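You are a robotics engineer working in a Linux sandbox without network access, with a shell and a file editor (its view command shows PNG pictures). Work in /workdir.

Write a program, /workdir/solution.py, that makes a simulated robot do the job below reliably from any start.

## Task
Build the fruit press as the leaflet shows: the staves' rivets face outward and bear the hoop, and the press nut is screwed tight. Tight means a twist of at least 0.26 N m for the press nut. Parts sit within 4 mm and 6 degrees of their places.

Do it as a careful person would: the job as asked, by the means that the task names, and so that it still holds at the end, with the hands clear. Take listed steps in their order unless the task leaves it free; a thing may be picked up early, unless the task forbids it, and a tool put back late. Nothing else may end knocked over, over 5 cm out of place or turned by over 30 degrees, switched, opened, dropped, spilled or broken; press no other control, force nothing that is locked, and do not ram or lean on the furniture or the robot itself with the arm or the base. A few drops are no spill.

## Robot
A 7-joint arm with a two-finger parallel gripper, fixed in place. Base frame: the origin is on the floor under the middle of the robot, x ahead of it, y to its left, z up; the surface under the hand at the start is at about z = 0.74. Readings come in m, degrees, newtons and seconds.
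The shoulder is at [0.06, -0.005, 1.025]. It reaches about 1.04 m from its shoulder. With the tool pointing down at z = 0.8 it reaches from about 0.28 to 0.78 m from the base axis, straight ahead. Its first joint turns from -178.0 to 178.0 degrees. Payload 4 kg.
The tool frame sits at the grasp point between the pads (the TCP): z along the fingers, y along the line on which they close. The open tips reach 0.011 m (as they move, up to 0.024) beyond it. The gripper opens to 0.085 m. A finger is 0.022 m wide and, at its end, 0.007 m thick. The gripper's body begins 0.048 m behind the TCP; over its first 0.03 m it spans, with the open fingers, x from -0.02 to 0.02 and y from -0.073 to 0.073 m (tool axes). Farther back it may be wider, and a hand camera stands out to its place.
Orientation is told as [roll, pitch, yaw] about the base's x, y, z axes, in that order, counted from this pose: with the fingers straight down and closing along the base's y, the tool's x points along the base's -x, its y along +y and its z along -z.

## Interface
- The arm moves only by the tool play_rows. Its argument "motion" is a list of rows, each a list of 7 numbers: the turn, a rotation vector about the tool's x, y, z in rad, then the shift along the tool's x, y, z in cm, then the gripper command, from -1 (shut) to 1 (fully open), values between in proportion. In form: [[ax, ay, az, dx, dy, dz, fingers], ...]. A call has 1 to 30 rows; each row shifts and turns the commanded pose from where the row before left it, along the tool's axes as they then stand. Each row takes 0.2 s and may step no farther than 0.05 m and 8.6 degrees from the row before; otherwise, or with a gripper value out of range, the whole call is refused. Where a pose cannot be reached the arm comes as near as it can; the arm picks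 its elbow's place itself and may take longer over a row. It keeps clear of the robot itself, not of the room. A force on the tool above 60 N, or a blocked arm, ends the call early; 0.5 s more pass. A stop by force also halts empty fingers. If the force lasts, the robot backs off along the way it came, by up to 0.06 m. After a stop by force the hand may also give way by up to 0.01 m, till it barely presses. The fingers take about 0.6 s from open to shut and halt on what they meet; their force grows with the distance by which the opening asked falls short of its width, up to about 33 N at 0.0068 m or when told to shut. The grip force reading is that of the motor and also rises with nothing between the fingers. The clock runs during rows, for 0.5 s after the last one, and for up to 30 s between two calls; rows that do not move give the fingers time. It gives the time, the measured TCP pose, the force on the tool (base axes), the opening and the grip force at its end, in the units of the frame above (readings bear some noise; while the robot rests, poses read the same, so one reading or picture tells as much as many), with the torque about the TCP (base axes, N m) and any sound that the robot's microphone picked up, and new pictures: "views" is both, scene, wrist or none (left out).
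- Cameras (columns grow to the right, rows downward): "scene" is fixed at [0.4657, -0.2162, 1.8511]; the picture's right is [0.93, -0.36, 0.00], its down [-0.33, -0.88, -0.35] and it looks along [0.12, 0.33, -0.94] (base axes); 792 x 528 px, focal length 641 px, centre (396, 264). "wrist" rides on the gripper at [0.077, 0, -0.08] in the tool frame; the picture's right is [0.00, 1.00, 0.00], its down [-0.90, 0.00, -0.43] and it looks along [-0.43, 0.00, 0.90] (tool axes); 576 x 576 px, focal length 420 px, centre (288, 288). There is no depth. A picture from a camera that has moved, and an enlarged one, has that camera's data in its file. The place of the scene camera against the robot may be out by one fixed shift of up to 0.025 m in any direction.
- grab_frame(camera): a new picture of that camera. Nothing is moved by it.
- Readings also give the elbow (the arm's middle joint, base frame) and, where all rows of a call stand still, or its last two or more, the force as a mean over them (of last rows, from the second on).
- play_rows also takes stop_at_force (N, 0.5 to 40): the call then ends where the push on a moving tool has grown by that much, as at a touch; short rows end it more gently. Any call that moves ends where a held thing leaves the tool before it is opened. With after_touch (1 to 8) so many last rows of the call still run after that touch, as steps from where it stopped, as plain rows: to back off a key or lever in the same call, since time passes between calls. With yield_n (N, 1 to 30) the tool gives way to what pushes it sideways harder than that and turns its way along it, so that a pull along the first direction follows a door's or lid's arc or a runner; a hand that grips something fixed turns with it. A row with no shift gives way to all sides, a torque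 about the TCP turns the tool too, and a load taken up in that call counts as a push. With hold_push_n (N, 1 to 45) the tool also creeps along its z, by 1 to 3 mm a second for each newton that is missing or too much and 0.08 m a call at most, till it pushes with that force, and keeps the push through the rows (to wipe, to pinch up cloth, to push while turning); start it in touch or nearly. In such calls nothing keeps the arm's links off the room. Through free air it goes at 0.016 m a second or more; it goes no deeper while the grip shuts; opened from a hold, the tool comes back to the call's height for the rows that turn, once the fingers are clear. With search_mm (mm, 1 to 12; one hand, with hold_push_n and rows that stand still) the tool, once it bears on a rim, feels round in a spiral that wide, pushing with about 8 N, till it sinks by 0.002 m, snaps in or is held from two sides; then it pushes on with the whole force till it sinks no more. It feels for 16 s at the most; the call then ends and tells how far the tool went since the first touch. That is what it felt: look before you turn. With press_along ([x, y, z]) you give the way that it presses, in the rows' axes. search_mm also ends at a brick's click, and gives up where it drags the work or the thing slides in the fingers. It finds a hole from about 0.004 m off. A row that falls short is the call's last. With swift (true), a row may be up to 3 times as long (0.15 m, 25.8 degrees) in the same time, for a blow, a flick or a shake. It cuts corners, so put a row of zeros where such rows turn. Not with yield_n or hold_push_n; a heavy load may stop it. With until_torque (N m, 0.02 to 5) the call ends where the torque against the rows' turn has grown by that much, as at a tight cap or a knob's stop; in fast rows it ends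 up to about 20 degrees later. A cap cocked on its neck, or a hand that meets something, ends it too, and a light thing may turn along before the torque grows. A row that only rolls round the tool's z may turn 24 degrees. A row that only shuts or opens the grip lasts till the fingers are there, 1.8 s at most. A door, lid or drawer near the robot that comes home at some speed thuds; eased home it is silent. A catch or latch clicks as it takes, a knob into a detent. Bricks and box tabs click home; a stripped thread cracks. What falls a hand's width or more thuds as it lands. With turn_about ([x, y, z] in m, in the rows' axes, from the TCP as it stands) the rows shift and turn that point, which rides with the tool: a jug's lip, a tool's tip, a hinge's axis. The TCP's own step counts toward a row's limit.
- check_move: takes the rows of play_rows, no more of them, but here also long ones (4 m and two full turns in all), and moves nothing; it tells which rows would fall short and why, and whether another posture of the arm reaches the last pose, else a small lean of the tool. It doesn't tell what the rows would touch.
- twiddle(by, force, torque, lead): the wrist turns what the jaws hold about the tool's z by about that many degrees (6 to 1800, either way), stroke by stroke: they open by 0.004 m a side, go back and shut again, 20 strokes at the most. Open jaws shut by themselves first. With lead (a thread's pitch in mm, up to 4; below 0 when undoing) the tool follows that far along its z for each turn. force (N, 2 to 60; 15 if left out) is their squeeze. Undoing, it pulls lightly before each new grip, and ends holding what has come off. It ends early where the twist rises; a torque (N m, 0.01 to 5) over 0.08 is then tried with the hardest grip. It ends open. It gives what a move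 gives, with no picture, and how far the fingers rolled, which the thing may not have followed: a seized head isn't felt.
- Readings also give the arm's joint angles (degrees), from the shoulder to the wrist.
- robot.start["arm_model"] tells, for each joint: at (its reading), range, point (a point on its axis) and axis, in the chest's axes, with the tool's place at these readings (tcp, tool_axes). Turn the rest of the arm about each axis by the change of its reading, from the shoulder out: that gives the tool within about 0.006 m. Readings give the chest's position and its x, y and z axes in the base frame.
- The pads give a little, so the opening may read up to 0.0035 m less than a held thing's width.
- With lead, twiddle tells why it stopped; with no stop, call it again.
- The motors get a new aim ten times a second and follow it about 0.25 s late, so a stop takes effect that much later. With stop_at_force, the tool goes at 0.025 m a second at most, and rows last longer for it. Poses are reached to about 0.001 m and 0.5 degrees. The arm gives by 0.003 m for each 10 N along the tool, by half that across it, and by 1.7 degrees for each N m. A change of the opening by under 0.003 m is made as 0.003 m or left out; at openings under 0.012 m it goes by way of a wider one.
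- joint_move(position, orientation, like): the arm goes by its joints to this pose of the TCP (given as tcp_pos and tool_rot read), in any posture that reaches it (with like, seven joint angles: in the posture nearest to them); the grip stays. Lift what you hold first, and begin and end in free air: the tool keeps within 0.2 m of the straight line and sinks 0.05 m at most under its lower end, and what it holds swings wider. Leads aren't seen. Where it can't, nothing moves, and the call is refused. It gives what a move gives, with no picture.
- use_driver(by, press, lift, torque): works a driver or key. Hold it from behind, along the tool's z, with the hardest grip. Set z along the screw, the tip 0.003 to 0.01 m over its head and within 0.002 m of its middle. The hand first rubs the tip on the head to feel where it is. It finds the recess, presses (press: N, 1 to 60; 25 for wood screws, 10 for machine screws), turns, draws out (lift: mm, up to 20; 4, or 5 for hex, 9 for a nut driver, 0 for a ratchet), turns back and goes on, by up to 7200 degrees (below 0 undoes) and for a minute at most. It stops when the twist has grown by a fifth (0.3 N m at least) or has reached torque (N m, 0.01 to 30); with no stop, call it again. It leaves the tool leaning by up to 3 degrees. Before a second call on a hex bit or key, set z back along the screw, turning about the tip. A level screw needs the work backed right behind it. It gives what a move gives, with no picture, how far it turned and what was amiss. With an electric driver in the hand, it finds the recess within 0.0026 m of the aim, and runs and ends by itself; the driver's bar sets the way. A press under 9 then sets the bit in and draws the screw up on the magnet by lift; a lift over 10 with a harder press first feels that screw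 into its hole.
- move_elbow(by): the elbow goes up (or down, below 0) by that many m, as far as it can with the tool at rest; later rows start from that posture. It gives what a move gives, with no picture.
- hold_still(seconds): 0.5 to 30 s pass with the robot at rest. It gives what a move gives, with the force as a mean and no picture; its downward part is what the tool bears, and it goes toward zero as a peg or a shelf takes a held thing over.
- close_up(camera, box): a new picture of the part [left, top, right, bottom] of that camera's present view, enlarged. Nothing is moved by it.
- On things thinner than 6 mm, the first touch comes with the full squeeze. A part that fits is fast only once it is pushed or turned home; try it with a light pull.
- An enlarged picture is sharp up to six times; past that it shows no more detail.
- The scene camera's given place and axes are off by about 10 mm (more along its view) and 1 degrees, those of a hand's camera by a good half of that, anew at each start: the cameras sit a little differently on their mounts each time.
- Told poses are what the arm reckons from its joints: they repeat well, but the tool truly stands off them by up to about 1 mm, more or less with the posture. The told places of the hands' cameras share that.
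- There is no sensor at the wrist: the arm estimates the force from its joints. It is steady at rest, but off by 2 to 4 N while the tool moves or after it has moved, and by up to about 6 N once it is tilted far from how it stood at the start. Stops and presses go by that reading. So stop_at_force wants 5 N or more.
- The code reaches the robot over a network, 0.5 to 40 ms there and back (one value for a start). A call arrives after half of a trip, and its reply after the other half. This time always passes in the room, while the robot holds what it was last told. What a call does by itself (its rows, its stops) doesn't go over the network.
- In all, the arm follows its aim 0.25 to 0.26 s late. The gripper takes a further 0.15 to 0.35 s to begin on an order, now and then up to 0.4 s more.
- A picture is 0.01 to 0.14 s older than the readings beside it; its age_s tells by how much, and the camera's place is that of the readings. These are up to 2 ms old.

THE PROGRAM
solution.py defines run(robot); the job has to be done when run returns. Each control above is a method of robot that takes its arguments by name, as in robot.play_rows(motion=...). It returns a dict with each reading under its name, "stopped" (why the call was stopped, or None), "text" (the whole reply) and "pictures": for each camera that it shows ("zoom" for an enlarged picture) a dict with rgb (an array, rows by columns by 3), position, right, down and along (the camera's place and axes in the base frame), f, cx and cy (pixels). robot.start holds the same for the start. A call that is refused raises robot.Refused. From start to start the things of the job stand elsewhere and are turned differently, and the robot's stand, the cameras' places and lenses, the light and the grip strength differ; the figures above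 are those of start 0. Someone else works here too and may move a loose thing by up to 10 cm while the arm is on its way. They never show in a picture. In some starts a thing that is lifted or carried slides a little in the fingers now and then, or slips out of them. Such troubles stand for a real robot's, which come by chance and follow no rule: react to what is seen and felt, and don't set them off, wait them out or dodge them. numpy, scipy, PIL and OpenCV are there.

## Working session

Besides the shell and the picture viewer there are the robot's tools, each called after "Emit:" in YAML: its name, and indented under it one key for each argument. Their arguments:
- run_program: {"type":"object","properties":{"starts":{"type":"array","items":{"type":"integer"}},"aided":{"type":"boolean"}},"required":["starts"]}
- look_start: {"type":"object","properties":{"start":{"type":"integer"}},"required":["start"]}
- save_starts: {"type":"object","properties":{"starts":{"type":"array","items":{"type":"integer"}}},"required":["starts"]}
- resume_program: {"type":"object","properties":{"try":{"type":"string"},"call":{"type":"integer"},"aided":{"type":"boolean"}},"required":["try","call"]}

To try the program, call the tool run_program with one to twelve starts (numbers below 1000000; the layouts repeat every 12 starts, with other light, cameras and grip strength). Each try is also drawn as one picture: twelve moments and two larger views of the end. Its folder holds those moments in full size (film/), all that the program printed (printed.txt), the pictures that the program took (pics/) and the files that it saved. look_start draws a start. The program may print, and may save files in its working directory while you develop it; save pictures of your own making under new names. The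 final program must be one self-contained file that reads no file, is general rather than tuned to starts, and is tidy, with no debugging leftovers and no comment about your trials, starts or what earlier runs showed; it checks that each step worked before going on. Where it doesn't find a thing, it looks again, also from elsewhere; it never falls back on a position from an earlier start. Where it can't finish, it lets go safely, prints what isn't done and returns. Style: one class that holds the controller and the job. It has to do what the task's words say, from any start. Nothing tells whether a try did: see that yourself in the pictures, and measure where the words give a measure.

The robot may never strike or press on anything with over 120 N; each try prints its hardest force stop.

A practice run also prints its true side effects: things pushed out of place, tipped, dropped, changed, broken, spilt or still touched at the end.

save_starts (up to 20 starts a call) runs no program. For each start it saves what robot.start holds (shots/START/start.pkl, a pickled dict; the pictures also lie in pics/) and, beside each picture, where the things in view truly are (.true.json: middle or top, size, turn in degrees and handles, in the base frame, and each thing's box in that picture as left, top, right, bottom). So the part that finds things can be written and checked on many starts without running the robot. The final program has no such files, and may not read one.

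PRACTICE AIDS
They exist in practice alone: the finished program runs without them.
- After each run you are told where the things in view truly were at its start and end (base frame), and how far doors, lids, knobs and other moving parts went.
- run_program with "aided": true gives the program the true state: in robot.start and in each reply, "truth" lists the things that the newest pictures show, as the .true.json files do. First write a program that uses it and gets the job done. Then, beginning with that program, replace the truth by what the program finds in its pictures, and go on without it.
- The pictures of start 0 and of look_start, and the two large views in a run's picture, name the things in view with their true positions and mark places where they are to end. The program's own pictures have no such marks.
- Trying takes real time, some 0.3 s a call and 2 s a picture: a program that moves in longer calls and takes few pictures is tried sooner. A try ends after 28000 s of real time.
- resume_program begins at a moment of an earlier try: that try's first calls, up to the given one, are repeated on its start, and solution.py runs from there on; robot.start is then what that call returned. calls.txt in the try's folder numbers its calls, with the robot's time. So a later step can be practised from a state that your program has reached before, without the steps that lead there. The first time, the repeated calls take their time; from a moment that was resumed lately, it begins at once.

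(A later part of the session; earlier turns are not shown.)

```bash
cd /workdir; cat src/10_math.py src/20_shapes.py src/25_things.py
```

```text
import functools
import heapq
import itertools
from types import SimpleNamespace as Record

import cv2
import numpy as np
from scipy.spatial import cKDTree
from scipy.spatial.transform import Rotation

MM = 0.001
X, Y, Z = np.eye(3)
rad = np.radians


# ---------------------------------------------------------------- poses (4 x 4 matrices)

def unit(v):
    v = np.asarray(v, float)
    return v / np.maximum(np.linalg.norm(v, axis=-1, keepdims=True), 1e-12)


def pose(at=(0, 0, 0), axes=None):
    T = np.eye(4)
    T[:3, 3] = at
    if axes is not None:
        T[:3, :3] = axes
    return T


def shift(x=0.0, y=0.0, z=0.0):
    return pose((x, y, z))


def turn(axis, angle=1.0):
    return pose(axes=cv2.Rodrigues(np.asarray(axis, float) * angle)[0])


def frame(at, z, x):
    """The pose with this z axis whose x axis is as near to x as can be."""
    z = unit(z)
    y = unit(np.cross(z, x))
    return pose(at, np.column_stack([np.cross(y, z), y, z]))


def inv(T):
    return pose(-T[:3, :3].T @ T[:3, 3], T[:3, :3].T)


def apply(T, points):
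    return np.asarray(points) @ T[:3, :3].T + T[:3, 3]


def rotvec(R):
    return Rotation.from_matrix(R[:3, :3]).as_rotvec()


def nudged(T, twist):
    """T turned about its own origin by twist[:3] and shifted by twist[3:], both in the outer frame."""
    return pose(T[:3, 3] + twist[3:], turn(twist[:3])[:3, :3] @ T[:3, :3])


def apart(A, B):
    """Distance and angle between two poses."""
    return np.linalg.norm(A[:3, 3] - B[:3, 3]), np.linalg.norm(rotvec(A[:3, :3].T @ B[:3, :3]))


def heading(v):
    return np.arctan2(v[1], v[0])


def bearing(angle):
    return np.array([np.cos(angle), np.sin(angle), 0.0])


def lean(v):
    """Angle between a unit vector and the upward vertical."""
    return np.arccos(np.clip(v[2], -1, 1))


def dot(a, b):
    return np.einsum('...i,...i->...', a, b)


# ---------------------------------------------------------------- shapes (given in mm, kept in m)
# A shape has: wire, samples along its edges (point, tangent, the normals of both faces, rounding radius);
# rods and balls, whose outlines depend on the viewpoint; boxes and drums, the solids that hide things;
# and cloud, points on its skin that the hand has to keep away from.

def shape(wire=(), rods=(), balls=(), boxes=(), drums=(), cloud=()):
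    return Record(wire=np.reshape(wire, (-1, 13)), rods=np.reshape(rods, (-1, 7)), balls=np.reshape(balls, (-1, 4)),
                  boxes=np.reshape(boxes, (-1, 15)), drums=np.reshape(drums, (-1, 8)), cloud=np.reshape(cloud, (-1, 3)))


# For each table of a shape: the columns at which points start, and those at which directions start.
LAYOUT = {'wire': ([0], [3, 6, 9]), 'rods': ([0, 3], []), 'balls': ([0], []), 'boxes': ([0], [3, 6, 9]),
          'drums': ([0], [3]), 'cloud': ([0], [])}


def join(*shapes):
    return shape(**{key: np.concatenate([getattr(s, key) for s in shapes]) for key in LAYOUT}) if shapes else shape()


def only(s, *keys):
    return shape(**{key: getattr(s, key) for key in keys})


def placed(s, T):
    out = shape(**{key: getattr(s, key).copy() for key in LAYOUT})
    for key, (points, directions) in LAYOUT.items():
        table = getattr(out, key)
        for i in points + directions:
            table[:, i:i + 3] = table[:, i:i + 3] @ T[:3, :3].T + (T[:3, 3] if i in points else 0)
    return out


def spread(low, high, step):
    return np.linspace(low, high, int(np.ceil((high - low) / step)) + 1)


def edge(a, b, n1, n2, rounding=0.0, step=5.0):
    a, b, n1, n2 = np.array(a, float), np.array(b, float), unit(n1), unit(n2)
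    count = max(2, int(round(np.linalg.norm(b - a) / step)))
    points = a + np.outer((np.arange(count) + 0.8) / (count + 0.6), b - a) - rounding * (n1 + n2) / (1 + n1 @ n2)
    return shape(wire=np.c_[points * MM, np.tile(np.r_[unit(b - a), n1, n2, rounding * MM], (count, 1))])


def rim(radius, z, up=1, out=1, step=5.0, at=(0, 0)):
    """A circular edge between a level face (looking up or down) and a wall (looking out or in)."""
    count = max(12, int(round(2 * np.pi * radius / step / 4)) * 4)
    angles = (np.arange(count) + 0.5) * 2 * np.pi / count
    radial = np.c_[np.cos(angles), np.sin(angles), np.zeros(count)]
    return shape(wire=np.c_[(radial * radius + (*at, z)) * MM, np.cross(Z, radial), np.tile(Z * up, (count, 1)),
                            radial * out, np.zeros(count)])


def border(corners, z, out=1, rounding=0.0, step=5.0):
    """The edges of a level polygon (counter-clockwise) whose walls look out or in."""
    points = [np.r_[c, z] for c in corners]
    return join(*[edge(a, b, Z, out * np.cross(b - a, Z), rounding, step) for a, b in zip(points, points[1:] + points[:1])])


def rectangle(x, y, width, depth):
    return [(x + i * width / 2, y + j * depth / 2) for i, j in ((-1, -1), (1, -1), (1, 1), (-1, 1))]


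def cuboid(xs, ys, zs, rounding=0.0, step=5.0):
    low, high = np.array([xs, ys, zs], float).T
    middle, half, axes, edges = (low + high) / 2, (high - low) / 2, np.eye(3), []
    for k, i, j in itertools.product(range(3), (-1, 1), (-1, 1)):
        n1, n2 = i * axes[(k + 1) % 3], j * axes[(k + 2) % 3]
        centre = middle + (n1 + n2) * half
        edges.append(edge(centre - axes[k] * half, centre + axes[k] * half, n1, n2, rounding, step))
    grid = np.stack(np.meshgrid(*[spread(a, b, 5.0) for a, b in zip(low, high)]), -1).reshape(-1, 3)
    skin = grid[(np.abs(grid - middle) > half - 1e-6).any(1)]
    return join(*edges, shape(boxes=np.r_[middle * MM, axes.ravel(), (half - rounding / 2) * MM], cloud=skin * MM))


def block_of(xs, ys, zs):
    low, high = np.array([xs, ys, zs], float).T * MM
    return shape(boxes=np.r_[(low + high) / 2, np.eye(3).ravel(), (high - low) / 2])


def cylinder(radius, z0, z1, step=5.0, at=(0, 0)):
    skin = [(at[0] + r * np.cos(a), at[1] + r * np.sin(a), z)
            for r, z in [(radius, z) for z in spread(z0, z1, 5.0)] + [(r, z) for r in spread(0, radius, 6.0)[:-1] for z in (z0, z1)]
            for a in spread(0, 2 * np.pi, min(0.8, 5.0 / max(r, 1)))[1:]]
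    body = shape(rods=np.array([*at, z0, *at, z1, radius]) * MM, cloud=np.array(skin) * MM,
                 drums=[at[0] * MM, at[1] * MM, (z0 + z1) / 2 * MM, *Z, (z1 - z0) / 2 * MM, radius * MM])
    return join(body, rim(radius, z1, 1, 1, step, at), rim(radius, z0, -1, 1, step, at))


def bore(radius, z0, z1, step=3.0, at=(0, 0)):
    return join(rim(radius, z1, 1, -1, step, at), rim(radius, z0, -1, -1, step, at))


def ring_of(s, count):
    return join(*[placed(s, turn(Z, 2 * np.pi * k / count)) for k in range(count)])


def wall(inner, outer, z0, z1, count):
    """The solids and skin of a thin round wall."""
    half = np.tan(np.pi / count) * inner
    return ring_of(only(cuboid((-half, half), (inner + 0.3, outer - 0.6), (z0, z1)), 'boxes', 'cloud'), count)


# ---------------------------------------------------------------- the press, its parts and the hand
# The press's frame: origin in the middle of the socket ring's top, x along the board toward the washer's stand,
# y away from the spout. Every part's frame has its origin in the middle and z up as the part is fitted.

TABLE, BOARD, RACK_TOP = -69 * MM, -58 * MM, -42 * MM
BOARD_HALF = np.array([430, 165]) * MM
TABLE_FRONT, SOCKET_RADIUS = -209 * MM, 61.5 * MM
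RACK_SLOTS = [(-273 + 56 * k, y) for y in (5, 95) for k in range(-2, 3)]
RIVET = np.array([0, 7.5, 25]) * MM
NUT_BAR = 5 * MM


def decagon(apothem):
    return [bearing(np.pi / 5 * k)[:2] * apothem / np.cos(np.pi / 10) for k in range(10)]


RING = join(border(decagon(70.4), 0), border(decagon(52.6), 0, -1), ring_of(border(rectangle(0, 61.5, 30.8, 9.8), 0, -1), 10),
            rim(100, -6, step=8), rim(97, -6, out=-1, step=8), only(cylinder(7, -22, 154), 'rods', 'drums', 'cloud'))
RACKS = join(*[cuboid((-410, -136), (y - 14, y + 14), (-58, -42), 1, 8) for y in (5, 95)],
             *[border(rectangle(x, y, 32.5, 11), -42, -1) for x, y in RACK_SLOTS])
BOARD_EDGE = border(rectangle(0, 0, 860, 330), -58, step=12)
PRESS = join(RING, RACKS, BOARD_EDGE, cylinder(6.5, -58, -40, at=(-360, -95)), cuboid((368, 388), (-95, -55), (-58, -50), 1),
             shape(cloud=join(border(rectangle(0, 0, 860, 330), -58, step=4), edge((-700, -209, -69), (700, -209, -69), Z, -Y)).wire[:, :3]),
             ring_of(only(cuboid((-17, 17), (52.6, 70.4), (-22, 0)), 'cloud'), 10), wall(97, 100, -23, -6, 32),
             only(cylinder(94, -30, -22), 'drums', 'cloud'), only(cuboid((-5, 5), (-131, -98), (-32, -13)), 'boxes', 'cloud'),
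             ring_of(only(join(cuboid((-12, 12), (92, 114), (-58, -50), 1), cuboid((-12, 12), (70, 92), (-58, -30), 1)), 'boxes', 'cloud'), 3),
             block_of((-430, 430), (-165, 165), (-69, -58)), block_of((-800, 800), (-209, 500), (-100, -69)))

SLAT = cuboid((-15, 15), (-4.5, 4.5), (-55, 55), 1.7, 4)
RIVET_HEAD = placed(cylinder(3.5, 4.5, 10.5, 2), shift(z=RIVET[2]) @ turn(X, -np.pi / 2))
NUT_ARM = join(only(placed(cylinder(5, 16, 46), shift(z=NUT_BAR) @ turn(Y, np.pi / 2)), 'rods', 'drums', 'cloud'),
               only(cylinder(8, -3, 13, at=(54, 0)), 'cloud'), shape(balls=np.array([54, 0, 5, 8.8]) * MM))
# What shows how a round part is turned.
MARKS = {'hoop': ring_of(cuboid((71, 98), (-6, 6), (-9, 9), 1.7, 4), 2), 'press nut': ring_of(NUT_ARM, 2),
         'plate': join(*[cylinder(3, -4, 3, 2, (x, y)) for x in (-15, 15) for y in (-32, 32)])}
SHAPES = {
    'drain tube': join(cylinder(13, -42.5, 42.5, 3), bore(7.7, -42.5, 42.5)),
    'stave': join(SLAT, RIVET_HEAD),
    'hoop': join(only(cylinder(72, -9, 9, 7), 'wire', 'rods'), bore(68.8, -9, 9, 7), wall(68.8, 72, -9, 9, 24), MARKS['hoop']),
    'plate': join(cylinder(54, -16, -4), cylinder(16, -4, 16, 3), bore(7.5, -16, 16), MARKS['plate']),
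    'block': join(cuboid((-27, 27), (-11, 11), (-18, 18), 0.9, 4), *[rim(3.6, up * 18, up, 0, 1.5, (x, 0)) for x in (-15, 15) for up in (-1, 1)]),
    'thrust disc': join(cylinder(29, -6, 6, 4), bore(7.4, -6, 6)),
    'washer': join(cylinder(18, -1.5, 1.5, 3), bore(7.6, -1.5, 1.5)),
    'press nut': join(cylinder(16, -15, 15, 3), bore(7.5, -15, 15), MARKS['press nut']),
}
COUNTS = {'drain tube': 1, 'stave': 10, 'hoop': 1, 'plate': 1, 'block': 2, 'thrust disc': 1, 'washer': 1, 'press nut': 1}
FINISHES = {'drain tube': 'dotted', 'stave': 'pale wood', 'hoop': 'red', 'plate': 'pale wood', 'block': 'brown wood',
            'thrust disc': 'iron', 'washer': 'brass', 'press nut': 'red'}


def circle(radius, z):
    return [radius * bearing(a) + z * Z for a in rad([0, 90, 180, 270, 45, 135, 225, 315])]


# Points that lie well inside a part's outline from wherever it is seen.
CORES = {kind: np.array(points) * MM for kind, points in {
    'drain tube': [(0, 0, z) for z in (-28, -14, 0, 14, 28)], 'stave': [(x, 0, z) for x in (-9, 9) for z in (-47, -16, 8, 47)],
    'hoop': circle(70.4, 3), 'plate': circle(44, -6), 'block': [(x, 0, z) for x in (-22, 0, 22) for z in (-9, 9)],
    'thrust disc': circle(19, 3), 'washer': circle(13, 1), 'press nut': circle(10, -3)}.items()}

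FULL_OPENING = 85.2 * MM


def fingertip(opening):
    """How far the fingertips reach beyond the TCP."""
    return np.sqrt((56.7 * MM) ** 2 - (opening / 2 - 5.5 * MM) ** 2) - 32 * MM


@functools.cache
def hand_shape(opening_mm):
    """The gripper with its cameras and the wrist, in the tool's frame."""
    pad, tip = opening_mm / 2, fingertip(opening_mm * MM) / MM
    crank = rad(38 - 0.48 * opening_mm)

    def link(a, b, half_width):
        a, b = np.array([0, *a]), np.array([0, *b])
        half = np.linalg.norm(b - a) / 2 + 4
        return placed(block_of((-half_width, half_width), (-6, 6), (-half, half)), frame((a + b) / 2 * MM, b - a, X))

    finger = join(block_of((-11, 11), (pad, pad + 7), (tip - 38, tip)), block_of((-7.5, 7.5), (pad + 7, pad + 13.5), (tip - 38, tip - 6)),
                  link((pad + 8, tip - 44), (pad + 27, tip - 49), 14), link((pad + 6, tip - 54), (13, -80), 19.5),
                  link((pad + 27, tip - 50), (30.6 + 32 * np.cos(crank), -85 + 32 * np.sin(crank)), 14))
    return join(ring_of(finger, 2), block_of((-20, 20), (-26, 26), (-70, -48)), block_of((-20, 20), (-44, 44), (-100, -64)),
                block_of((-14, 14), (-66, 66), (-96, -72)), block_of((-57, -32), (-15, 15), (-122, -80)),
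                block_of((62, 98), (-15, 15), (-120, -82)), block_of((30, 75), (-8, 8), (-135, -100)),
                block_of((25, 76), (-46, 46), (-172, -134)),
                shape(drums=[np.r_[0, 0, -0.148, Z, 0.050, 0.039], np.r_[0, 0, -0.275, Z, 0.077, 0.050]]))


def hand_at(opening):
    return hand_shape(int(round(min(opening, FULL_OPENING) / MM)))


def hand_in_view(opening):
    """The fingers and the palm, which the wrist camera sees."""
    return shape(boxes=hand_at(opening).boxes[:13])


def distances(points, solids):
    """From each point to the nearest of the solids; below zero inside one."""
    best = np.full(len(points), 9.0)
    if len(solids.boxes):
        axes = solids.boxes[:, 3:12].reshape(-1, 3, 3)
        over = np.abs(axes @ points.T - axes @ solids.boxes[:, :3, None]) - solids.boxes[:, 12:, None]
        best = (np.sqrt((np.maximum(over, 0) ** 2).sum(1)) + np.minimum(over.max(1), 0)).min(0)
    for drum in solids.drums:
        d = points - drum[:3]
        along = d @ drum[3:6]
        a, b = np.abs(along) - drum[6], np.sqrt(np.maximum(dot(d, d) - along ** 2, 0)) - drum[7]
        best = np.minimum(best, np.hypot(np.maximum(a, 0), np.maximum(b, 0)) + np.minimum(np.maximum(a, b), 0))
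    return best


def corners(solids):
    """Points that span the solids."""
    signs = np.array(list(itertools.product((-1, 1), repeat=3)))
    points = [box[:3] + (signs * box[12:]) @ box[3:12].reshape(3, 3) for box in solids.boxes]
    for drum in solids.drums:
        ring = [np.r_[bearing(a)[:2] * drum[7], z * drum[6]] for a in np.arange(12) * np.pi / 6 for z in (-1, 1)]
        points.append(apply(frame(drum[:3], drum[3:6], (0.8, 0.5, 0.3)), ring))
    return np.concatenate(points)


def ground(press, points):
    """Height of the board or the table under each point."""
    local = apply(inv(press), points)
    return press[2, 3] + np.where((np.abs(local[..., :2]) < BOARD_HALF).all(-1), BOARD, TABLE)


def clearance(solids, T, cloud, press, horizon=0.05):
    """How near the solids, set at the pose T, come to the cloud or the ground, up to the horizon."""
    if not hasattr(solids, 'span'):
        solids.span = corners(solids)
    span = apply(T, solids.span)
    gap = min(horizon, (span[:, 2] - ground(press, span)).min())
    near = cloud[((cloud > span.min(0) - horizon) & (cloud < span.max(0) + horizon)).all(1)]
    near = apply(inv(T), near)
    near = near[((near > solids.span.min(0) - horizon) & (near < solids.span.max(0) + horizon)).all(1)]
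    return min(gap, distances(near, solids).min()) if len(near) else gap
```

```bash
cd /workdir; cat src/40_arm.py src/45_grasps.py
```

```text
# ---------------------------------------------------------------- the arm

DOWN = np.diag([-1.0, 1.0, -1.0])
LEAST_SPARE = rad(1.5)


def tool_pose(reading):
    return pose(reading['tcp_pos'], Rotation.from_euler('xyz', reading['tool_rot'], degrees=True).as_matrix() @ DOWN)


def arm_of(start):
    """The arm as shoulder, elbow and wrist, each a single point."""
    model = start['arm_model']
    points = np.array(model['point'] + [model['tcp']])
    lengths = [np.linalg.norm(points[j] - points[i]) for i, j in ((1, 3), (3, 5), (5, 7))]
    return Record(shoulder=np.r_[points[0, :2], points[1, 2]] + start['chest position'], lengths=lengths, limits=rad(model['range']))


def forward(arm, q):
    """Tool pose, elbow and wrist at the joint angles q."""
    T, joints = pose(arm.shoulder), []
    for (twist, bend), length in zip(((q[0], q[1]), (-q[2], q[3]), (-q[4], q[5])), arm.lengths):
        T = T @ turn(Z, twist) @ turn(Y, bend) @ shift(z=length)
        joints.append(T[:3, 3])
    return T @ turn(Z, np.pi - q[6]), joints[0], joints[1]


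def postures(arm, T, swivels):
    """Joint angles for a tool pose, one row for each swivel of the elbow away from straight up; None if too far."""
    upper, fore, hand = arm.lengths
    span = T[:3, 3] - hand * T[:3, 2] - arm.shoulder
    reach = np.linalg.norm(span)
    if not upper - fore < reach < upper + fore:
        return None
    axes = frame(arm.shoulder, span, Z)[:3, :3]
    out = (upper ** 2 - fore ** 2 + reach ** 2) / (2 * reach)
    side = np.sqrt(upper ** 2 - out ** 2)
    e1 = np.c_[side * np.cos(swivels), side * np.sin(swivels), np.full(len(swivels), out)] @ axes.T / upper
    e2 = (span - upper * e1) / fore
    hinge = unit(np.cross(e1, e2))

    def twist_bend_twist(M, free):
        first, bend = np.arctan2(M[:, 1, 2], M[:, 0, 2]), np.arccos(np.clip(M[:, 2, 2], -1, 1))
        last = np.arctan2(M[:, 2, 1], -M[:, 2, 0])
        flip = np.abs((first, last)[free]) > rad((125, 90)[free])
        wrapped = [(a + np.pi * flip + np.pi) % (2 * np.pi) - np.pi for a in (first, last)]
        return wrapped[0], np.where(flip, -bend, bend), wrapped[1]

    q1, q2, q3 = twist_bend_twist(np.stack([np.cross(hinge, e1), hinge, e1], 2), 1)
    q5, q6, q7 = twist_bend_twist(np.stack([np.cross(hinge, e2), hinge, e2], 1) @ T[:3, :3] * (-1, -1, 1), 0)
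    return np.c_[q1, q2, -q3, np.arccos(np.clip(dot(e1, e2), -1, 1)), -q5, q6, -q7]


def posture(arm, T, spare=rad(5)):
    """The most comfortable joint angles for a tool pose and their strain (0 is easy); (None, inf) if a joint has too little to spare."""
    swivels = rad([0, -12, 12, -24, 24])
    q = postures(arm, T, swivels)
    if q is None:
        return None, np.inf
    room = np.minimum(q - arm.limits[:, 0], arm.limits[:, 1] - q) - spare
    room[:, 3] = np.minimum(room[:, 3], q[:, 3] - rad(17) - spare)
    strain = np.maximum(1 - room / rad(22), 0).sum(1) + 2 * np.abs(swivels) + np.maximum(np.abs(q[:, 4]) - rad(60), 0)
    strain[(room < 0).any(1)] = np.inf
    best = np.argmin(strain)
    return (q[best], strain[best]) if np.isfinite(strain[best]) else (None, np.inf)


def between(A, B, step=0.045, angle=rad(8)):
    """Evenly spaced poses after A up to B."""
    twist = twist_between(A, B)
    count = int(max(1, np.ceil(np.linalg.norm(twist[3:]) / step), np.ceil(np.linalg.norm(twist[:3]) / angle)))
    return [nudged(A, twist * k / count) for k in range(1, count + 1)]


def rows_for(start, poses, fingers):
    steps = [inv(a) @ b for a, b in zip([start] + poses, poses)]
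    return [[*map(float, rotvec(s)), *map(float, 100 * s[:3, 3]), float(fingers)] for s in steps]


def twist_between(A, B):
    return np.r_[rotvec(B[:3, :3] @ A[:3, :3].T), B[:3, 3] - A[:3, 3]]


def stride(A, B, step):
    """The move from A to B as a share of what one row may do, if no point of the hand is to go much beyond step."""
    distance, angle = apart(A, B)
    return max(distance / step, angle / min(rad(8), step / 0.12))


def effort(q1, q2):
    return (np.abs(q1 - q2) * (1.6, 1.6, 0.3, 1, 0.7, 1, 1)).max()



# ---------------------------------------------------------------- grasps
# A grasp is a line along which the hand comes in. Its pose has the fingertips level with an anchor in the part;
# the depth is how far they go on past it.

DEPTHS = np.arange(-12, 37) * MM
WIDE_GAP, NARROW_GAP = 7 * MM, 3.5 * MM
STEEPEST, STANDOFF = rad(68), 0.07


def pinch(width, anchors, xs, zs, cost=0.0, at=np.eye(4)):
    """A way to close on a part along the y axis of the frame at; xs and zs span the patch that the pads can touch."""
    patch = np.stack(np.meshgrid(spread(*xs, 2.0), [0], spread(*zs, 1.5)), -1).reshape(-1, 3)
    return Record(width=width * MM, anchors=[np.array([x, 0, z]) * MM for x, z in anchors], patch=patch * MM, cost=cost, at=at)


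def all_round(width, heights, zs, sideways=(0,)):
    return [pinch(width, itertools.product(sideways, heights), (0, 0), zs, at=turn(Z, k * np.pi / 12)) for k in range(12)]


PINCHES = {
    'drain tube': all_round(26, (-32, -16, 0, 16, 32), (-42, 42)),
    'stave': [pinch(30, [(0, z) for z in (-44, -30, -15, 0, 15, 30, 44)], (-3, 3), (-53, 53), at=turn(Z, np.pi / 2)),
              pinch(9, [(0, z) for z in (-44, -20, 0, 44)], (-13, 13), (-53, 53))],
    'hoop': [pinch(12, [(side * 86, 0), (side * 90, 0)], sorted((side * 73, side * 96)), (-7, 7)) for side in (-1, 1)]
            + [pinch(4, [(0, 0)], (-8, 8), (-9, 9), 1.0, turn(Z, k * np.pi / 6) @ shift(y=70.2 * MM)) for k in range(12)],
    'plate': all_round(32, (4, 10), (-4, 16)),
    'block': [pinch(54, [(0, z) for z in (-8, 0, 8)], (-9, 9), (-16, 16), at=turn(Z, np.pi / 2)),
              pinch(22, [(x, z) for x in (-14, 0, 14) for z in (-8, 0, 8)], (-25, 25), (-16, 16)),
              pinch(36, [(0, z) for z in (-14, 0, 14)], (-9, 9), (-25, 25), at=frame((0, 0, 0), X, Y))],
    'thrust disc': all_round(58, (0,), (-6, 6), (-5, 0, 5)),
    'washer': all_round(36, (0,), (-1.5, 1.5), (-5, 0, 5)),
    'press nut': all_round(32, (0, 8), (-15, 15))
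                 + [pinch(10, [(side * 31, 0)], sorted((side * 17, side * 46)), (0, 0), 1.0, shift(z=NUT_BAR) @ turn(X, k * np.pi / 12))
                    for side in (-1, 1) for k in range(12)],
}


@functools.cache
def hand_front(width, gap):
    """For each mm of the tool's x and y, how far ahead the hand reaches, with a margin, as it closes from this gap."""
    spots = np.stack(np.meshgrid(np.arange(-110, 111), np.arange(-110, 111), [0], indexing='ij'), -1)[:, :, 0] * MM
    front = np.full(spots.shape[:2], -9.0)
    margins = np.array([1.4, 1.4, 2, 2, 2] * 2 + [4] * 7) * MM
    for opening in spread(width + 4.4 * MM, width + 2 * gap, 3 * MM):
        hand = hand_at(opening)
        for box, margin in zip(hand.boxes, margins):
            axes = box[3:12].reshape(3, 3)
            start, way = (spots - box[:3]) @ axes.T, axes[:, 2] + 1e-9
            a, b = (-box[12:] - margin - start) / way, (box[12:] + margin - start) / way
            enter, leave = np.minimum(a, b).max(-1), np.maximum(a, b).min(-1)
            front = np.maximum(front, np.where(enter < leave, leave + fingertip(width) - fingertip(opening), -9))
    for drum in hand.drums:
        front = np.maximum(front, np.where(np.linalg.norm(spots, axis=-1) < drum[7] + 6 * MM, drum[2] + drum[6] + 6 * MM, -9))
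    return front


@functools.cache
def hand_corners(width):
    """The corners of the hand as it closes on this width, with some room round those behind the fingers."""
    points = np.concatenate([corners(hand_at(width + 2 * gap)) for gap in (0, WIDE_GAP)])
    return points + np.outer(points[:, 2] < -0.04, 4 * MM * Z)


def free_depth(local, width, gap):
    """How far the hand can go on along its axis before it comes too near the points, given in the tool's frame."""
    cells = np.clip(np.rint(local[:, :2] / MM).astype(int) + 110, 0, 220)
    return (local[:, 2] - hand_front(width, gap)[cells[:, 0], cells[:, 1]]).min(initial=9.0)


def hold_costs(patch, middle, tip):
    """How poor the hold is at each depth, for a patch and the part's middle given in the tool's frame."""
    patch = patch[np.abs(patch[:, 0]) < 11 * MM][:, ::2]
    past = tip + DEPTHS[:, None] - patch[:, 1]
    inside = np.minimum(np.minimum(past, 34 * MM - past), 11 * MM - np.abs(patch[:, 0]))
    share = (inside > 0) / np.maximum((inside > 0).sum(1, keepdims=True), 1)
    centre = share @ patch
    radius = (share * np.linalg.norm(patch - centre[:, None], axis=2)).sum(1)
    bite, lever = inside.max(1, initial=0), np.linalg.norm(centre - middle[::2], axis=1)
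    on_pad = np.abs(tip + DEPTHS - centre[:, 1] - 12 * MM)
    cost = 2 * MM / (radius + MM) * (1 + lever / (50 * MM)) + 5 * np.exp(-bite / (2 * MM)) + on_pad / (60 * MM)
    return np.where(bite > 1.2 * MM, cost, np.inf)


def grasp_table(kind, rows):
    """Poses in the part's frame, widths and costs at each depth of those grasps that the part itself leaves room for."""
    for grasp, width, costs in rows:
        costs[DEPTHS > free_depth(apply(inv(grasp), SHAPES[kind].cloud), width, WIDE_GAP)] = np.inf
    rows = [row for row in rows if row[2].min() < 6]
    return Record(poses=np.reshape([r[0] for r in rows], (-1, 4, 4)), widths=[r[1] for r in rows], costs=np.reshape([r[2] for r in rows], (-1, len(DEPTHS))))


@functools.cache
def grasps_of(kind):
    """The grasps that hold a part in a known way."""
    rows = []
    for p in PINCHES[kind]:
        for anchor, flip, k in itertools.product(p.anchors, (0, np.pi), range(24)):
            local = shift(*anchor) @ turn(Y, k * np.pi / 12) @ turn(Z, flip) @ shift(z=-fingertip(p.width))
            costs = hold_costs(apply(inv(local), p.patch), inv(p.at @ local)[:3, 3], fingertip(p.width))
            rows.append((p.at @ local, p.width, p.cost + costs))
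    return grasp_table(kind, rows)


def level_jaws(at, azimuth, slant):
    """The tool's pose at a point, with its jaws level and its axis leaning by the slant."""
    return pose(at) @ turn(Z, azimuth) @ pose(axes=DOWN) @ turn(Y, slant)


def rough_grasps(kind, T):
    """Grasps with level jaws that take a part as it happens to lie, and may turn it as they close."""
    skin, rows = apply(T, SHAPES[kind].cloud), []
    anchors = apply(T, [z * Z for z in ((-0.03, 0, 0.03) if kind in ('stave', 'drain tube') else (0,))])
    for anchor, k, slant in itertools.product(anchors, range(36), rad([-50, -35, -20, 0, 20, 35, 50])):
        G = level_jaws(anchor, k * np.pi / 18, slant)
        local = apply(inv(G), skin)
        across = local[np.abs(local[:, 0]) < 13 * MM, 1]
        width = np.round(np.ptp(across) / (2 * MM)) * 2 * MM
        if width + 2 * WIDE_GAP < FULL_OPENING:
            below = DEPTHS * np.cos(slant) + 11 * MM * abs(np.sin(slant))
            costs = width / 0.03 + np.linalg.norm(anchor - T[:3, 3]) / 0.06 + 3 * np.exp(-below / (4 * MM)) + below / 0.1
            rows.append((inv(T) @ G @ shift(0, across.min() + np.ptp(across) / 2, -fingertip(width)), width, np.where(below > 2.4 * MM, costs, np.inf)))
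    return grasp_table(kind, rows)


def pressing_poses(kind, T):
    """Poses in which the shut fingers touch the top of a part, the better ones first."""
    skin, poses = apply(T, SHAPES[kind].cloud), []
    for slant, spot, k in itertools.product(rad([0, 20, -20, 40, -40]), apply(T, np.r_[[np.zeros(3)], 0.75 * CORES[kind]]), range(12)):
        top = skin[np.linalg.norm(skin[:, :2] - spot[:2], axis=1) < 9 * MM, 2]
        if len(top):
            poses.append(level_jaws((*spot[:2], top.max()), k * np.pi / 6, slant) @ shift(np.sign(slant) * 11 * MM, 0, -fingertip(0)))
    return poses


# ---------------------------------------------------------------- where parts go

# Height of each part's middle when it is set down in the press (the nut on the start of the thread), and the height at which its underside first meets what guides it.
SEATS = {'drain tube': (20.5, 154), 'stave': (33, 0), 'hoop': (70.5, 88), 'plate': (79, 154), 'block': (93, 82),
         'thrust disc': (117, 154), 'washer': (124.5, 154), 'press nut': (152.7, 154)}
TIGHT_NUT = 141 * MM
TIGHT_TWIST = 0.75
UPSIDE_DOWN = turn(X, np.pi)
ONE_WAY_UP = ('stave', 'plate', 'press nut')
# How parts come to rest on their sides.
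LYING = {'stave': [turn(X, np.pi / 2), turn(X, rad(-85.7))], 'drain tube': [turn(X, np.pi / 2)],
         'block': [turn(X, np.pi / 2), turn(Y, np.pi / 2)], 'press nut': [turn(X, np.pi / 2), turn(X, -np.pi / 2)]}


def seats_of(kind, press):
    """The places of this kind of part in the press."""
    middle = press @ shift(z=SEATS[kind][0] * MM)
    if kind == 'stave':
        return [middle @ turn(Z, k * np.pi / 5) @ shift(y=SOCKET_RADIUS) for k in range(10)]
    return [middle @ shift(y=side * 32 * MM) for side in (-1, 1)] if kind == 'block' else [middle]


def likenesses(kind, count=24):
    """The turns under which a part fits its place as well as before."""
    spins = {'stave': 1, 'hoop': 2, 'plate': 2, 'block': 2}.get(kind, count)
    flips = [np.eye(4)] if kind in ONE_WAY_UP else [np.eye(4), UPSIDE_DOWN]
    return [turn(Z, 2 * np.pi * k / spins) @ flip for flip in flips for k in range(spins)]


def underside(kind, T):
    """How far a part reaches below its middle."""
    return -(SHAPES[kind].cloud @ T[2, :3]).min()


def passable(kind, T, things, moves, room):
    """Whether a part can be shifted by each of the moves and gain this room from the things, other than one that it is seated in."""
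    for s in things:
        gap = gap_between(kind, T, s)
        if gap > -5 * MM and any(gap_between(kind, shift(*move) @ T, s) < min(gap - 1.2 * MM + 0.15 * move[2], room) for move in moves):
            return False
    return True


def way_out(kind, T, things):
    """The shift after which a part can rise straight up from among the things; None if it is pinned."""
    slants = [bearing(a * np.pi / 4) * np.sin(b) + Z * np.cos(b) for b in rad([30, 60, 82]) for a in range(8)]
    for room, first in itertools.product((3 * MM, 0.5 * MM), [0.012 * Z] + [way * far for far in (0.025, 0.05) for way in slants]):
        if passable(kind, T, things, [first * share for share in (0.2, 0.4, 0.7, 1)] + [first + z * Z for z in np.arange(0.008, 0.07, 0.008)], room):
            return first
    return None


# Where to try a part that does not go in at once: mm along and across the camera's line of sight.
PROBES = [(0, 0), (0, 0), (1.6, 0), (-1.6, 0), (0, 1.3), (0, -1.3), (3.2, 0), (-3.2, 0), (2, 2), (-2, -2), (2, -2), (-2, 2)]
MOST_STEPS = 110
```

```bash
cd /workdir; cat src/50_class.py
```

```text
class PressBuilder:
    """Drives the arm and builds the fruit press."""

    def __init__(self, robot):
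        self.robot = robot
        self.arm = arm_of(robot.start)
        self.reading = robot.start
        self.aim = self.tool
        self.fingers = 1.0
        picture = robot.start['pictures']['wrist']
        self.told_axes = self.tool[:3, :3].T @ camera_pose(picture)[:3, :3]
        self.mount = inv(self.tool) @ camera_pose(picture)
        self.press = None
        self.surroundings = shape()
        self.parts = []
        self.held = None
        self.missing = []
        self.mishaps = []
        self.fresh_looks = 4
        self.tight = False
        self.views = []
        self.grey = 0.0
        self.settled = True
        self.focal = picture['f'] / picture['cx']

    # ------------------------------------------------------------ moving

    @property
    def tool(self):
        return tool_pose(self.reading)

    @property
    def force(self):
        return np.array(self.reading['wrist_force'])

    def play(self, poses, free=True, **options):
        """Runs through the poses; returns whether all were played. In free air the aim is trimmed to the readings."""
        for i in range(0, len(poses), 30):
            batch = poses[i:i + 30]
            self.reading, self.settled = self.robot.play_rows(motion=rows_for(self.aim, batch, self.fingers), **options), False
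            distance, angle = apart(batch[-1], self.tool)
            if self.reading['stopped'] or distance > 0.015 or angle > rad(3):
                self.aim = self.tool
                return False
            self.aim = batch[-1]
        if free:
            self.aim = nudged(self.aim, 0.25 * twist_between(self.aim, self.tool))
        return True

    def glide(self, T, step=0.03, **options):
        """A straight move."""
        return self.play(between(self.aim, T, step), **options)

    def settle(self):
        if not self.settled:
            self.reading, self.settled = self.robot.hold_still(seconds=0.5), True

    def inch(self, T, step, force=None, **options):
        """A straight move that makes up for how far the arm stands off its aim; returns whether it went all the way."""
        if force:
            options['stop_at_force'] = force
        return self.play(between(self.aim, nudged(T, twist_between(self.tool, self.aim)), step), free=False, **options)

    def set_opening(self, opening):
        self.fingers = float(np.clip(2 * opening / FULL_OPENING - 1, -1, 1))

    def grip(self, opening):
        self.set_opening(opening)
        self.play([self.aim], free=False)

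    def world(self, but=()):
        """Everything that stands still, as one shape."""
        things = [placed(SHAPES[p.kind], p.T) for p in self.parts if p is not self.held and not any(p is b for b in but)]
        return join(placed(PRESS, self.press), self.surroundings, *things)

    def load(self):
        """The solids that move with the tool."""
        hand = join(hand_at(self.reading['width']), hand_at((self.fingers + 1) / 2 * FULL_OPENING))
        return join(hand, placed(only(SHAPES[self.held.kind], 'boxes', 'drums'), self.held.in_hand)) if self.held else hand

    def joints(self, T):
        """The joint angles of the arm's simple model at a pose near the present one."""
        now = rad(self.reading['joint angles'])
        options = postures(self.arm, T, rad(steps(90, 3)))
        if options is None:
            return now
        options = np.r_[options, options * (1, 1, 1, 1, 1, -1, 1) + np.pi * np.array([0, 0, 0, 0, 1, 0, 1])]
        options += np.round((now - options) / (2 * np.pi)) * 2 * np.pi
        return options[np.argmin(np.linalg.norm(options - now, axis=1))]

    def route(self, start, goal, solids, cloud):
        """Poses along a clear path between two postures, raised at the shoulder as far as needed; None if there is none."""
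        first, last = forward(self.arm, start)[0], forward(self.arm, goal)[0]
        ends = [(T, clearance(solids, T, cloud, self.press)) for T in (first, last)]
        for rise, ramp in ((0, 0.3), (0.12, 0.3), (0.24, 0.25), (0.24, 0.08), (0.4, 0.25), (0.4, 0.08), (0.6, 0.12)):
            def at(s):
                along = np.clip((s - 0.6 * (0.3 - ramp)) / (1 - 1.2 * (0.3 - ramp)), 0, 1)
                lift = rise * np.sin(np.pi / 2 * min(1, s / 0.3, (1 - s) / 0.3))
                return forward(self.arm, start + (goal - start) * along - lift * np.eye(7)[1])[0]

            poses, s, gap = [first], 0.0, ends[0][1]
            while s < 1 and len(poses) < 200:
                step = min(1 - s, 0.25)
                while True:
                    T = at(s + step)
                    excess = stride(poses[-1], T, np.clip(gap, 0.012, 0.045))
                    if excess <= 1:
                        break
                    step *= 0.93 / excess
                s, gap = s + step, clearance(solids, T, cloud, self.press)
                poses.append(T)
                if gap < min([0.028] + [g - 0.002 + 0.15 * apart(T, end)[0] for end, g in ends]):
                    break
            else:
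                if s >= 1:
                    return poses[1:]
        return None

    def escapes(self, T, solids, cloud):
        """Short straight ways from a pose into open space, each as a list of poses, the handiest first."""
        here, gap = posture(self.arm, T, LEAST_SPARE)[0], clearance(solids, T, cloud, self.press)
        ways = [(max(0.028 - gap, 0), [T])]
        for move in (0.035 * Z, -0.04 * T[:3, 2], 0.07 * Z, -0.08 * T[:3, 2], 0.12 * Z):
            poses = between(T, shift(*move) @ T, 0.018)
            gaps, there = [clearance(solids, P, cloud, self.press) for P in poses], posture(self.arm, poses[-1])[0]
            if there is not None and (here is None or effort(here, there) < 1.2) and min(gaps) > min(gap - 3 * MM, 0.012):
                ways.append((max(0.028 - gaps[-1], 0) + 0.05 * np.linalg.norm(move), [T] + poses))
        return [poses for _, poses in sorted(ways, key=lambda way: way[0])]

    def path(self, T):
        """Poses along a clear path from the present aim to T."""
        solids, cloud = self.load(), self.world().cloud
        ways = list(itertools.product(*[enumerate(self.escapes(end, solids, cloud)) for end in (self.aim, T)]))
        for (_, out), (_, back) in sorted(ways, key=lambda pair: pair[0][0] + pair[1][0])[:10]:
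            poses = self.route(self.joints(out[-1]), posture(self.arm, back[-1], LEAST_SPARE)[0], solids, cloud)
            if poses:
                return out[1:] + between(out[-1], poses[0], 0.048, rad(8.5)) + poses[1:] + back[-2::-1]
        raise RuntimeError('there is no clear path')

    def travel(self, T):
        """Goes to a pose by a clear path."""
        if posture(self.arm, T, LEAST_SPARE)[0] is None:
            raise RuntimeError('a pose is out of reach')
        for _ in range(3):
            if self.play(self.path(T)):
                return
            if self.held:
                self.check_grip()
            if self.reading['stopped']:
                raise RuntimeError('the arm was stopped: ' + str(self.reading['stopped']))
        raise RuntimeError('the arm falls short of a pose')

    def reachable(self, T, solids, cloud, margin):
        return posture(self.arm, T, LEAST_SPARE)[0] is not None and clearance(solids, T, cloud, self.press, margin + MM) >= margin

    # ------------------------------------------------------------ looking

    def snap(self, box=None):
        """A wrist picture, or an enlarged part of it."""
        self.settle()
        if box is None:
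            picture = self.robot.grab_frame(camera='wrist')['pictures']['wrist']
        else:
            picture = self.robot.close_up(camera='wrist', box=box)['pictures']['zoom']
        tool = pose(self.reading['tcp_pos'], camera_pose(picture)[:3, :3] @ self.told_axes.T)
        view = make_view(picture, tool @ self.mount, placed(hand_in_view(self.reading['width']), tool), self.grey)
        view.tool = tool
        return view

    def viewpoint(self, target, distance, azimuth, slant, roll):
        """The tool pose that shows the target, above the fingers in the picture, from this direction."""
        out = bearing(azimuth) * np.sin(slant) + Z * np.cos(slant)
        eye = frame(target + out * distance, -out, bearing(azimuth - np.pi / 2)) @ turn(Z, roll) @ turn(X, rad(-9))
        return eye @ inv(self.mount)

    def visit(self, poses):
        """Goes to each pose that can be reached, the nearest first, and yields there."""
        left = [(T, posture(self.arm, T)[0]) for T in poses]
        while left:
            now = rad(self.reading['joint angles'])
            T, _ = left.pop(int(np.argmin([effort(now, q) for _, q in left])))
            try:
                self.travel(T)
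            except RuntimeError:
                continue
            yield T

    def choose_views(self, points, aims, distance, count, slants=(30,), blockers=None, known=()):
        """Up to count viewpoints that, with the known views, show the points from as many sides as can be."""
        sides = np.array([bearing(a) for a in np.arange(8) * np.pi / 4])

        def worth(eye):
            local = apply(inv(eye), points)
            u, v = (local[:, :2] / np.maximum(local[:, 2:], 1e-3) * self.focal).T
            seen = (np.abs(u) < 0.92) & (v > -0.92) & ((v < 0.15) | ((v < 0.75) & (np.abs(u) < 0.35)))
            if blockers is not None:
                seen &= ~hidden(points, eye[:3, 3], blockers)
            out = eye[:3, 3] - points
            sharp = np.minimum(distance / np.linalg.norm(out, axis=1), 1) ** 2
            return (seen * sharp)[:, None] * np.clip(0.25 + unit(out) @ sides.T / 0.5, 0.1, 1)

        options = []
        for aim, azimuth, slant, roll in itertools.product(aims, np.arange(10) * np.pi / 5, slants, np.arange(4) * np.pi / 2):
            T = self.viewpoint(aim, distance, azimuth, rad(slant), roll)
            q, strain = posture(self.arm, T)
            if q is not None and strain < 1.2:
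                options.append((T, q, worth(T @ self.mount)))
        solids, cloud = self.load(), self.world().cloud
        have = sum((worth(view.eye) for view in known), np.zeros((len(points), 8)))
        chosen, postures_so_far = [], [rad(self.reading['joint angles'])]
        while options and len(chosen) < count:
            gains = [(np.exp(-have) * (1 - np.exp(-w))).sum() / (1 + 0.12 * min(effort(q, p) for p in postures_so_far)) for _, q, w in options]
            for i in np.argsort(gains)[::-1]:
                T, q, w = options[i]
                options[i] = None
                if clearance(solids, T, cloud, self.press) > 0.03:
                    chosen.append(T)
                    postures_so_far.append(q)
                    have = have + w
                    break
            options = [option for option in options if option is not None]
        return chosen

    def locate_press(self):
        """Finds the press and, from several views of it, the wrist camera's true place on the hand."""
        picture = self.robot.start['pictures']['scene']
        scene = make_view(picture, camera_pose(picture))
        guesses = red_places(scene, TABLE_GUESS + 0.05) + [0.6 * bearing(a) + Z * (TABLE_GUESS + 0.05) for a in rad([0, 30, -30, 60, -60])]
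        for guess in guesses:
            self.press = shift(guess[0], guess[1], TABLE_GUESS - TABLE)
            self.surroundings = unexplored(self.press)
            for _ in self.visit(self.choose_views(self.press[None, :3, 3], [self.press[:3, 3]], 0.48, 1, (15, 25))):
                view = self.snap()
                ring, found = find_ring(view, self.press, 0.14)
                if found > 0.6 and self.measure_press(ring):
                    return
        raise RuntimeError('the press is not to be seen')

    def measure_press(self, ring):
        self.press = pose(ring[:3, 3]) @ turn(Z, heading(ring[:3, 0]))
        self.surroundings = unexplored(self.press)
        centre, solids, cloud = self.press[:3, 3], self.load(), self.world().cloud
        back, poses = heading(-centre), []
        for azimuth, slant, roll in ((0, 40, 180), (-70, 32, 180), (70, 32, 180), (100, 32, 0), (-100, 32, 0), (180, 18, 0), (30, 30, 0)):
            options = [self.viewpoint(centre, d, back + rad(azimuth), rad(slant - less), rad(roll)) for d in (0.36, 0.41) for less in (0, 12)]
            poses += [T for T in options if self.reachable(T, solids, cloud, 0.03)][:1]
        views, rings, wide = [], [], []
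        for _ in self.visit(poses):
            wide.append(self.snap())
            view = self.snap(zoom_box(wide[-1], centre, 0.115))
            ring, found = find_ring(view, self.press, 0.028)
            if found > 0.6:
                views.append(view)
                rings.append(ring)
        if len(views) < 4:
            return False
        T, mount = rough_mount(views, rings, self.mount)
        T, mount = calibrate(RING, T, views, mount, (3, 2.5, 2, 1.5, 1.2, 1, 0.8))
        for view in wide:
            view.eye = view.tool @ mount
        turns = [T @ turn(Z, k * np.pi / 5) for k in range(10)]
        T = max(turns, key=lambda T: rate(join(RACKS, BOARD_EDGE), T, wide, np.zeros((1, 6)), 1.5 * MM)[0])
        self.press, self.mount = calibrate(PRESS, T, views + wide, mount, (1.5, 1.2, 1, 0.8, 0.7))
        self.views = wide
        return all(fit(RING, self.press, [view], (0.8,), give=[1e-5] * 6)[1] > 0.7 for view in views)

    def survey(self):
        """Takes pictures of the board and the table round it from many sides, and finds in them what is missing."""
        points = apply(self.press, [(x, y, BOARD) for x in steps(0.55, 0.05) for y in steps(0.25, 0.05) + 0.04 if x < 0.05 or (y < 0.2 and round(x / 0.05) % 2)])
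        aims = apply(self.press, [(x, y, BOARD) for x in steps(0.45, 0.15) for y in (-0.1, 0.04, 0.18)])
        views, self.views = self.views, []
        views += [self.snap() for _ in self.visit(self.choose_views(points, aims, 0.40, 22 - len(views), known=views))]
        self.grey = board_tint(views, self.press)
        for view in views:
            view.grey = self.grey
        picture = self.robot.grab_frame(camera='scene')['pictures']['scene']
        scene = make_view(picture, camera_pose(picture))
        scene.grey = board_tint([scene], self.press)
        self.surroundings = backdrop(views + [scene], self.press)
        self.take_stock(views, apply(self.press, (0, 0.06, 0)), (0.62, 0.28))

    def look_round(self, centre, radius, count):
        """Takes pictures of a spot from several sides and brings what is known of the parts there up to date."""
        points = centre + radius * np.array([(x, y, 0) for x in steps(0.8, 0.4) for y in steps(0.8, 0.4)])
        poses = self.choose_views(points, [centre], 0.22 + radius, count, (20, 35, 50), self.world())
        self.take_stock([self.snap() for _ in self.visit(poses)], centre, (radius + 0.03, radius + 0.03))

    def inspect(self, stave):
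        """Looks at a stave's faces till it is sure where the rivet is."""
        stave.inspected, blockers = True, join(self.world([stave]), placed(SLAT, stave.T))
        heads = rivet_places(stave.T)[stave.signs > stave.signs[0] - 3]
        for _ in self.visit(self.choose_views(heads, [stave.T[:3, 3]], 0.25, 4, (30, 50), blockers)):
            self.confirm(stave, self.snap())
            if stave.sure:
                return

    def lacking(self):
        return {kind: count - sum(p.kind == kind for p in self.parts) for kind, count in COUNTS.items()}

    def lose(self, part):
        """Takes a part off the list of those whose places are known."""
        self.parts = [p for p in self.parts if p is not part]
        self.missing.append(part)
        self.held = None if part is self.held else self.held

    def take_stock(self, views, centre, reach):
        """Checks the loose parts round the centre against new views, and looks in them for the parts that are lacking."""
        for part in list(self.parts):
            if not part.fitted and (np.abs(self.press[:3, :2].T @ (part.T[:3, 3] - centre)) < reach).all():
                seen = candidate(part.kind, part.T, views, self.world([part]))
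                if seen.credit > 0.45 and len(seen.views) > 2:
                    part.T, part.views = seen.T, seen.views[:6]
                elif len(showing(views, part.T[:3, 3])) > 2:
                    self.lose(part)
        hints = self.missing + [Record(kind=p.kind, T=T) for p in self.missing if p.kind == self.due() != 'stave' for T in self.seats(p.kind)]
        found = detect(views, self.press, self.world(), self.lacking(), centre, reach, hints)
        for part in found:
            former = min([p for p in self.missing if p.kind == part.kind], key=lambda p: apart(p.T, part.T)[0], default=None)
            if former:
                self.missing = [p for p in self.missing if p is not former]
                part.moves, part.setbacks = former.moves, former.setbacks
            part.fitted, part.views = self.in_place(part), part.views[:6]
        self.parts += found
        for view in views:
            view.maps.clear()
```

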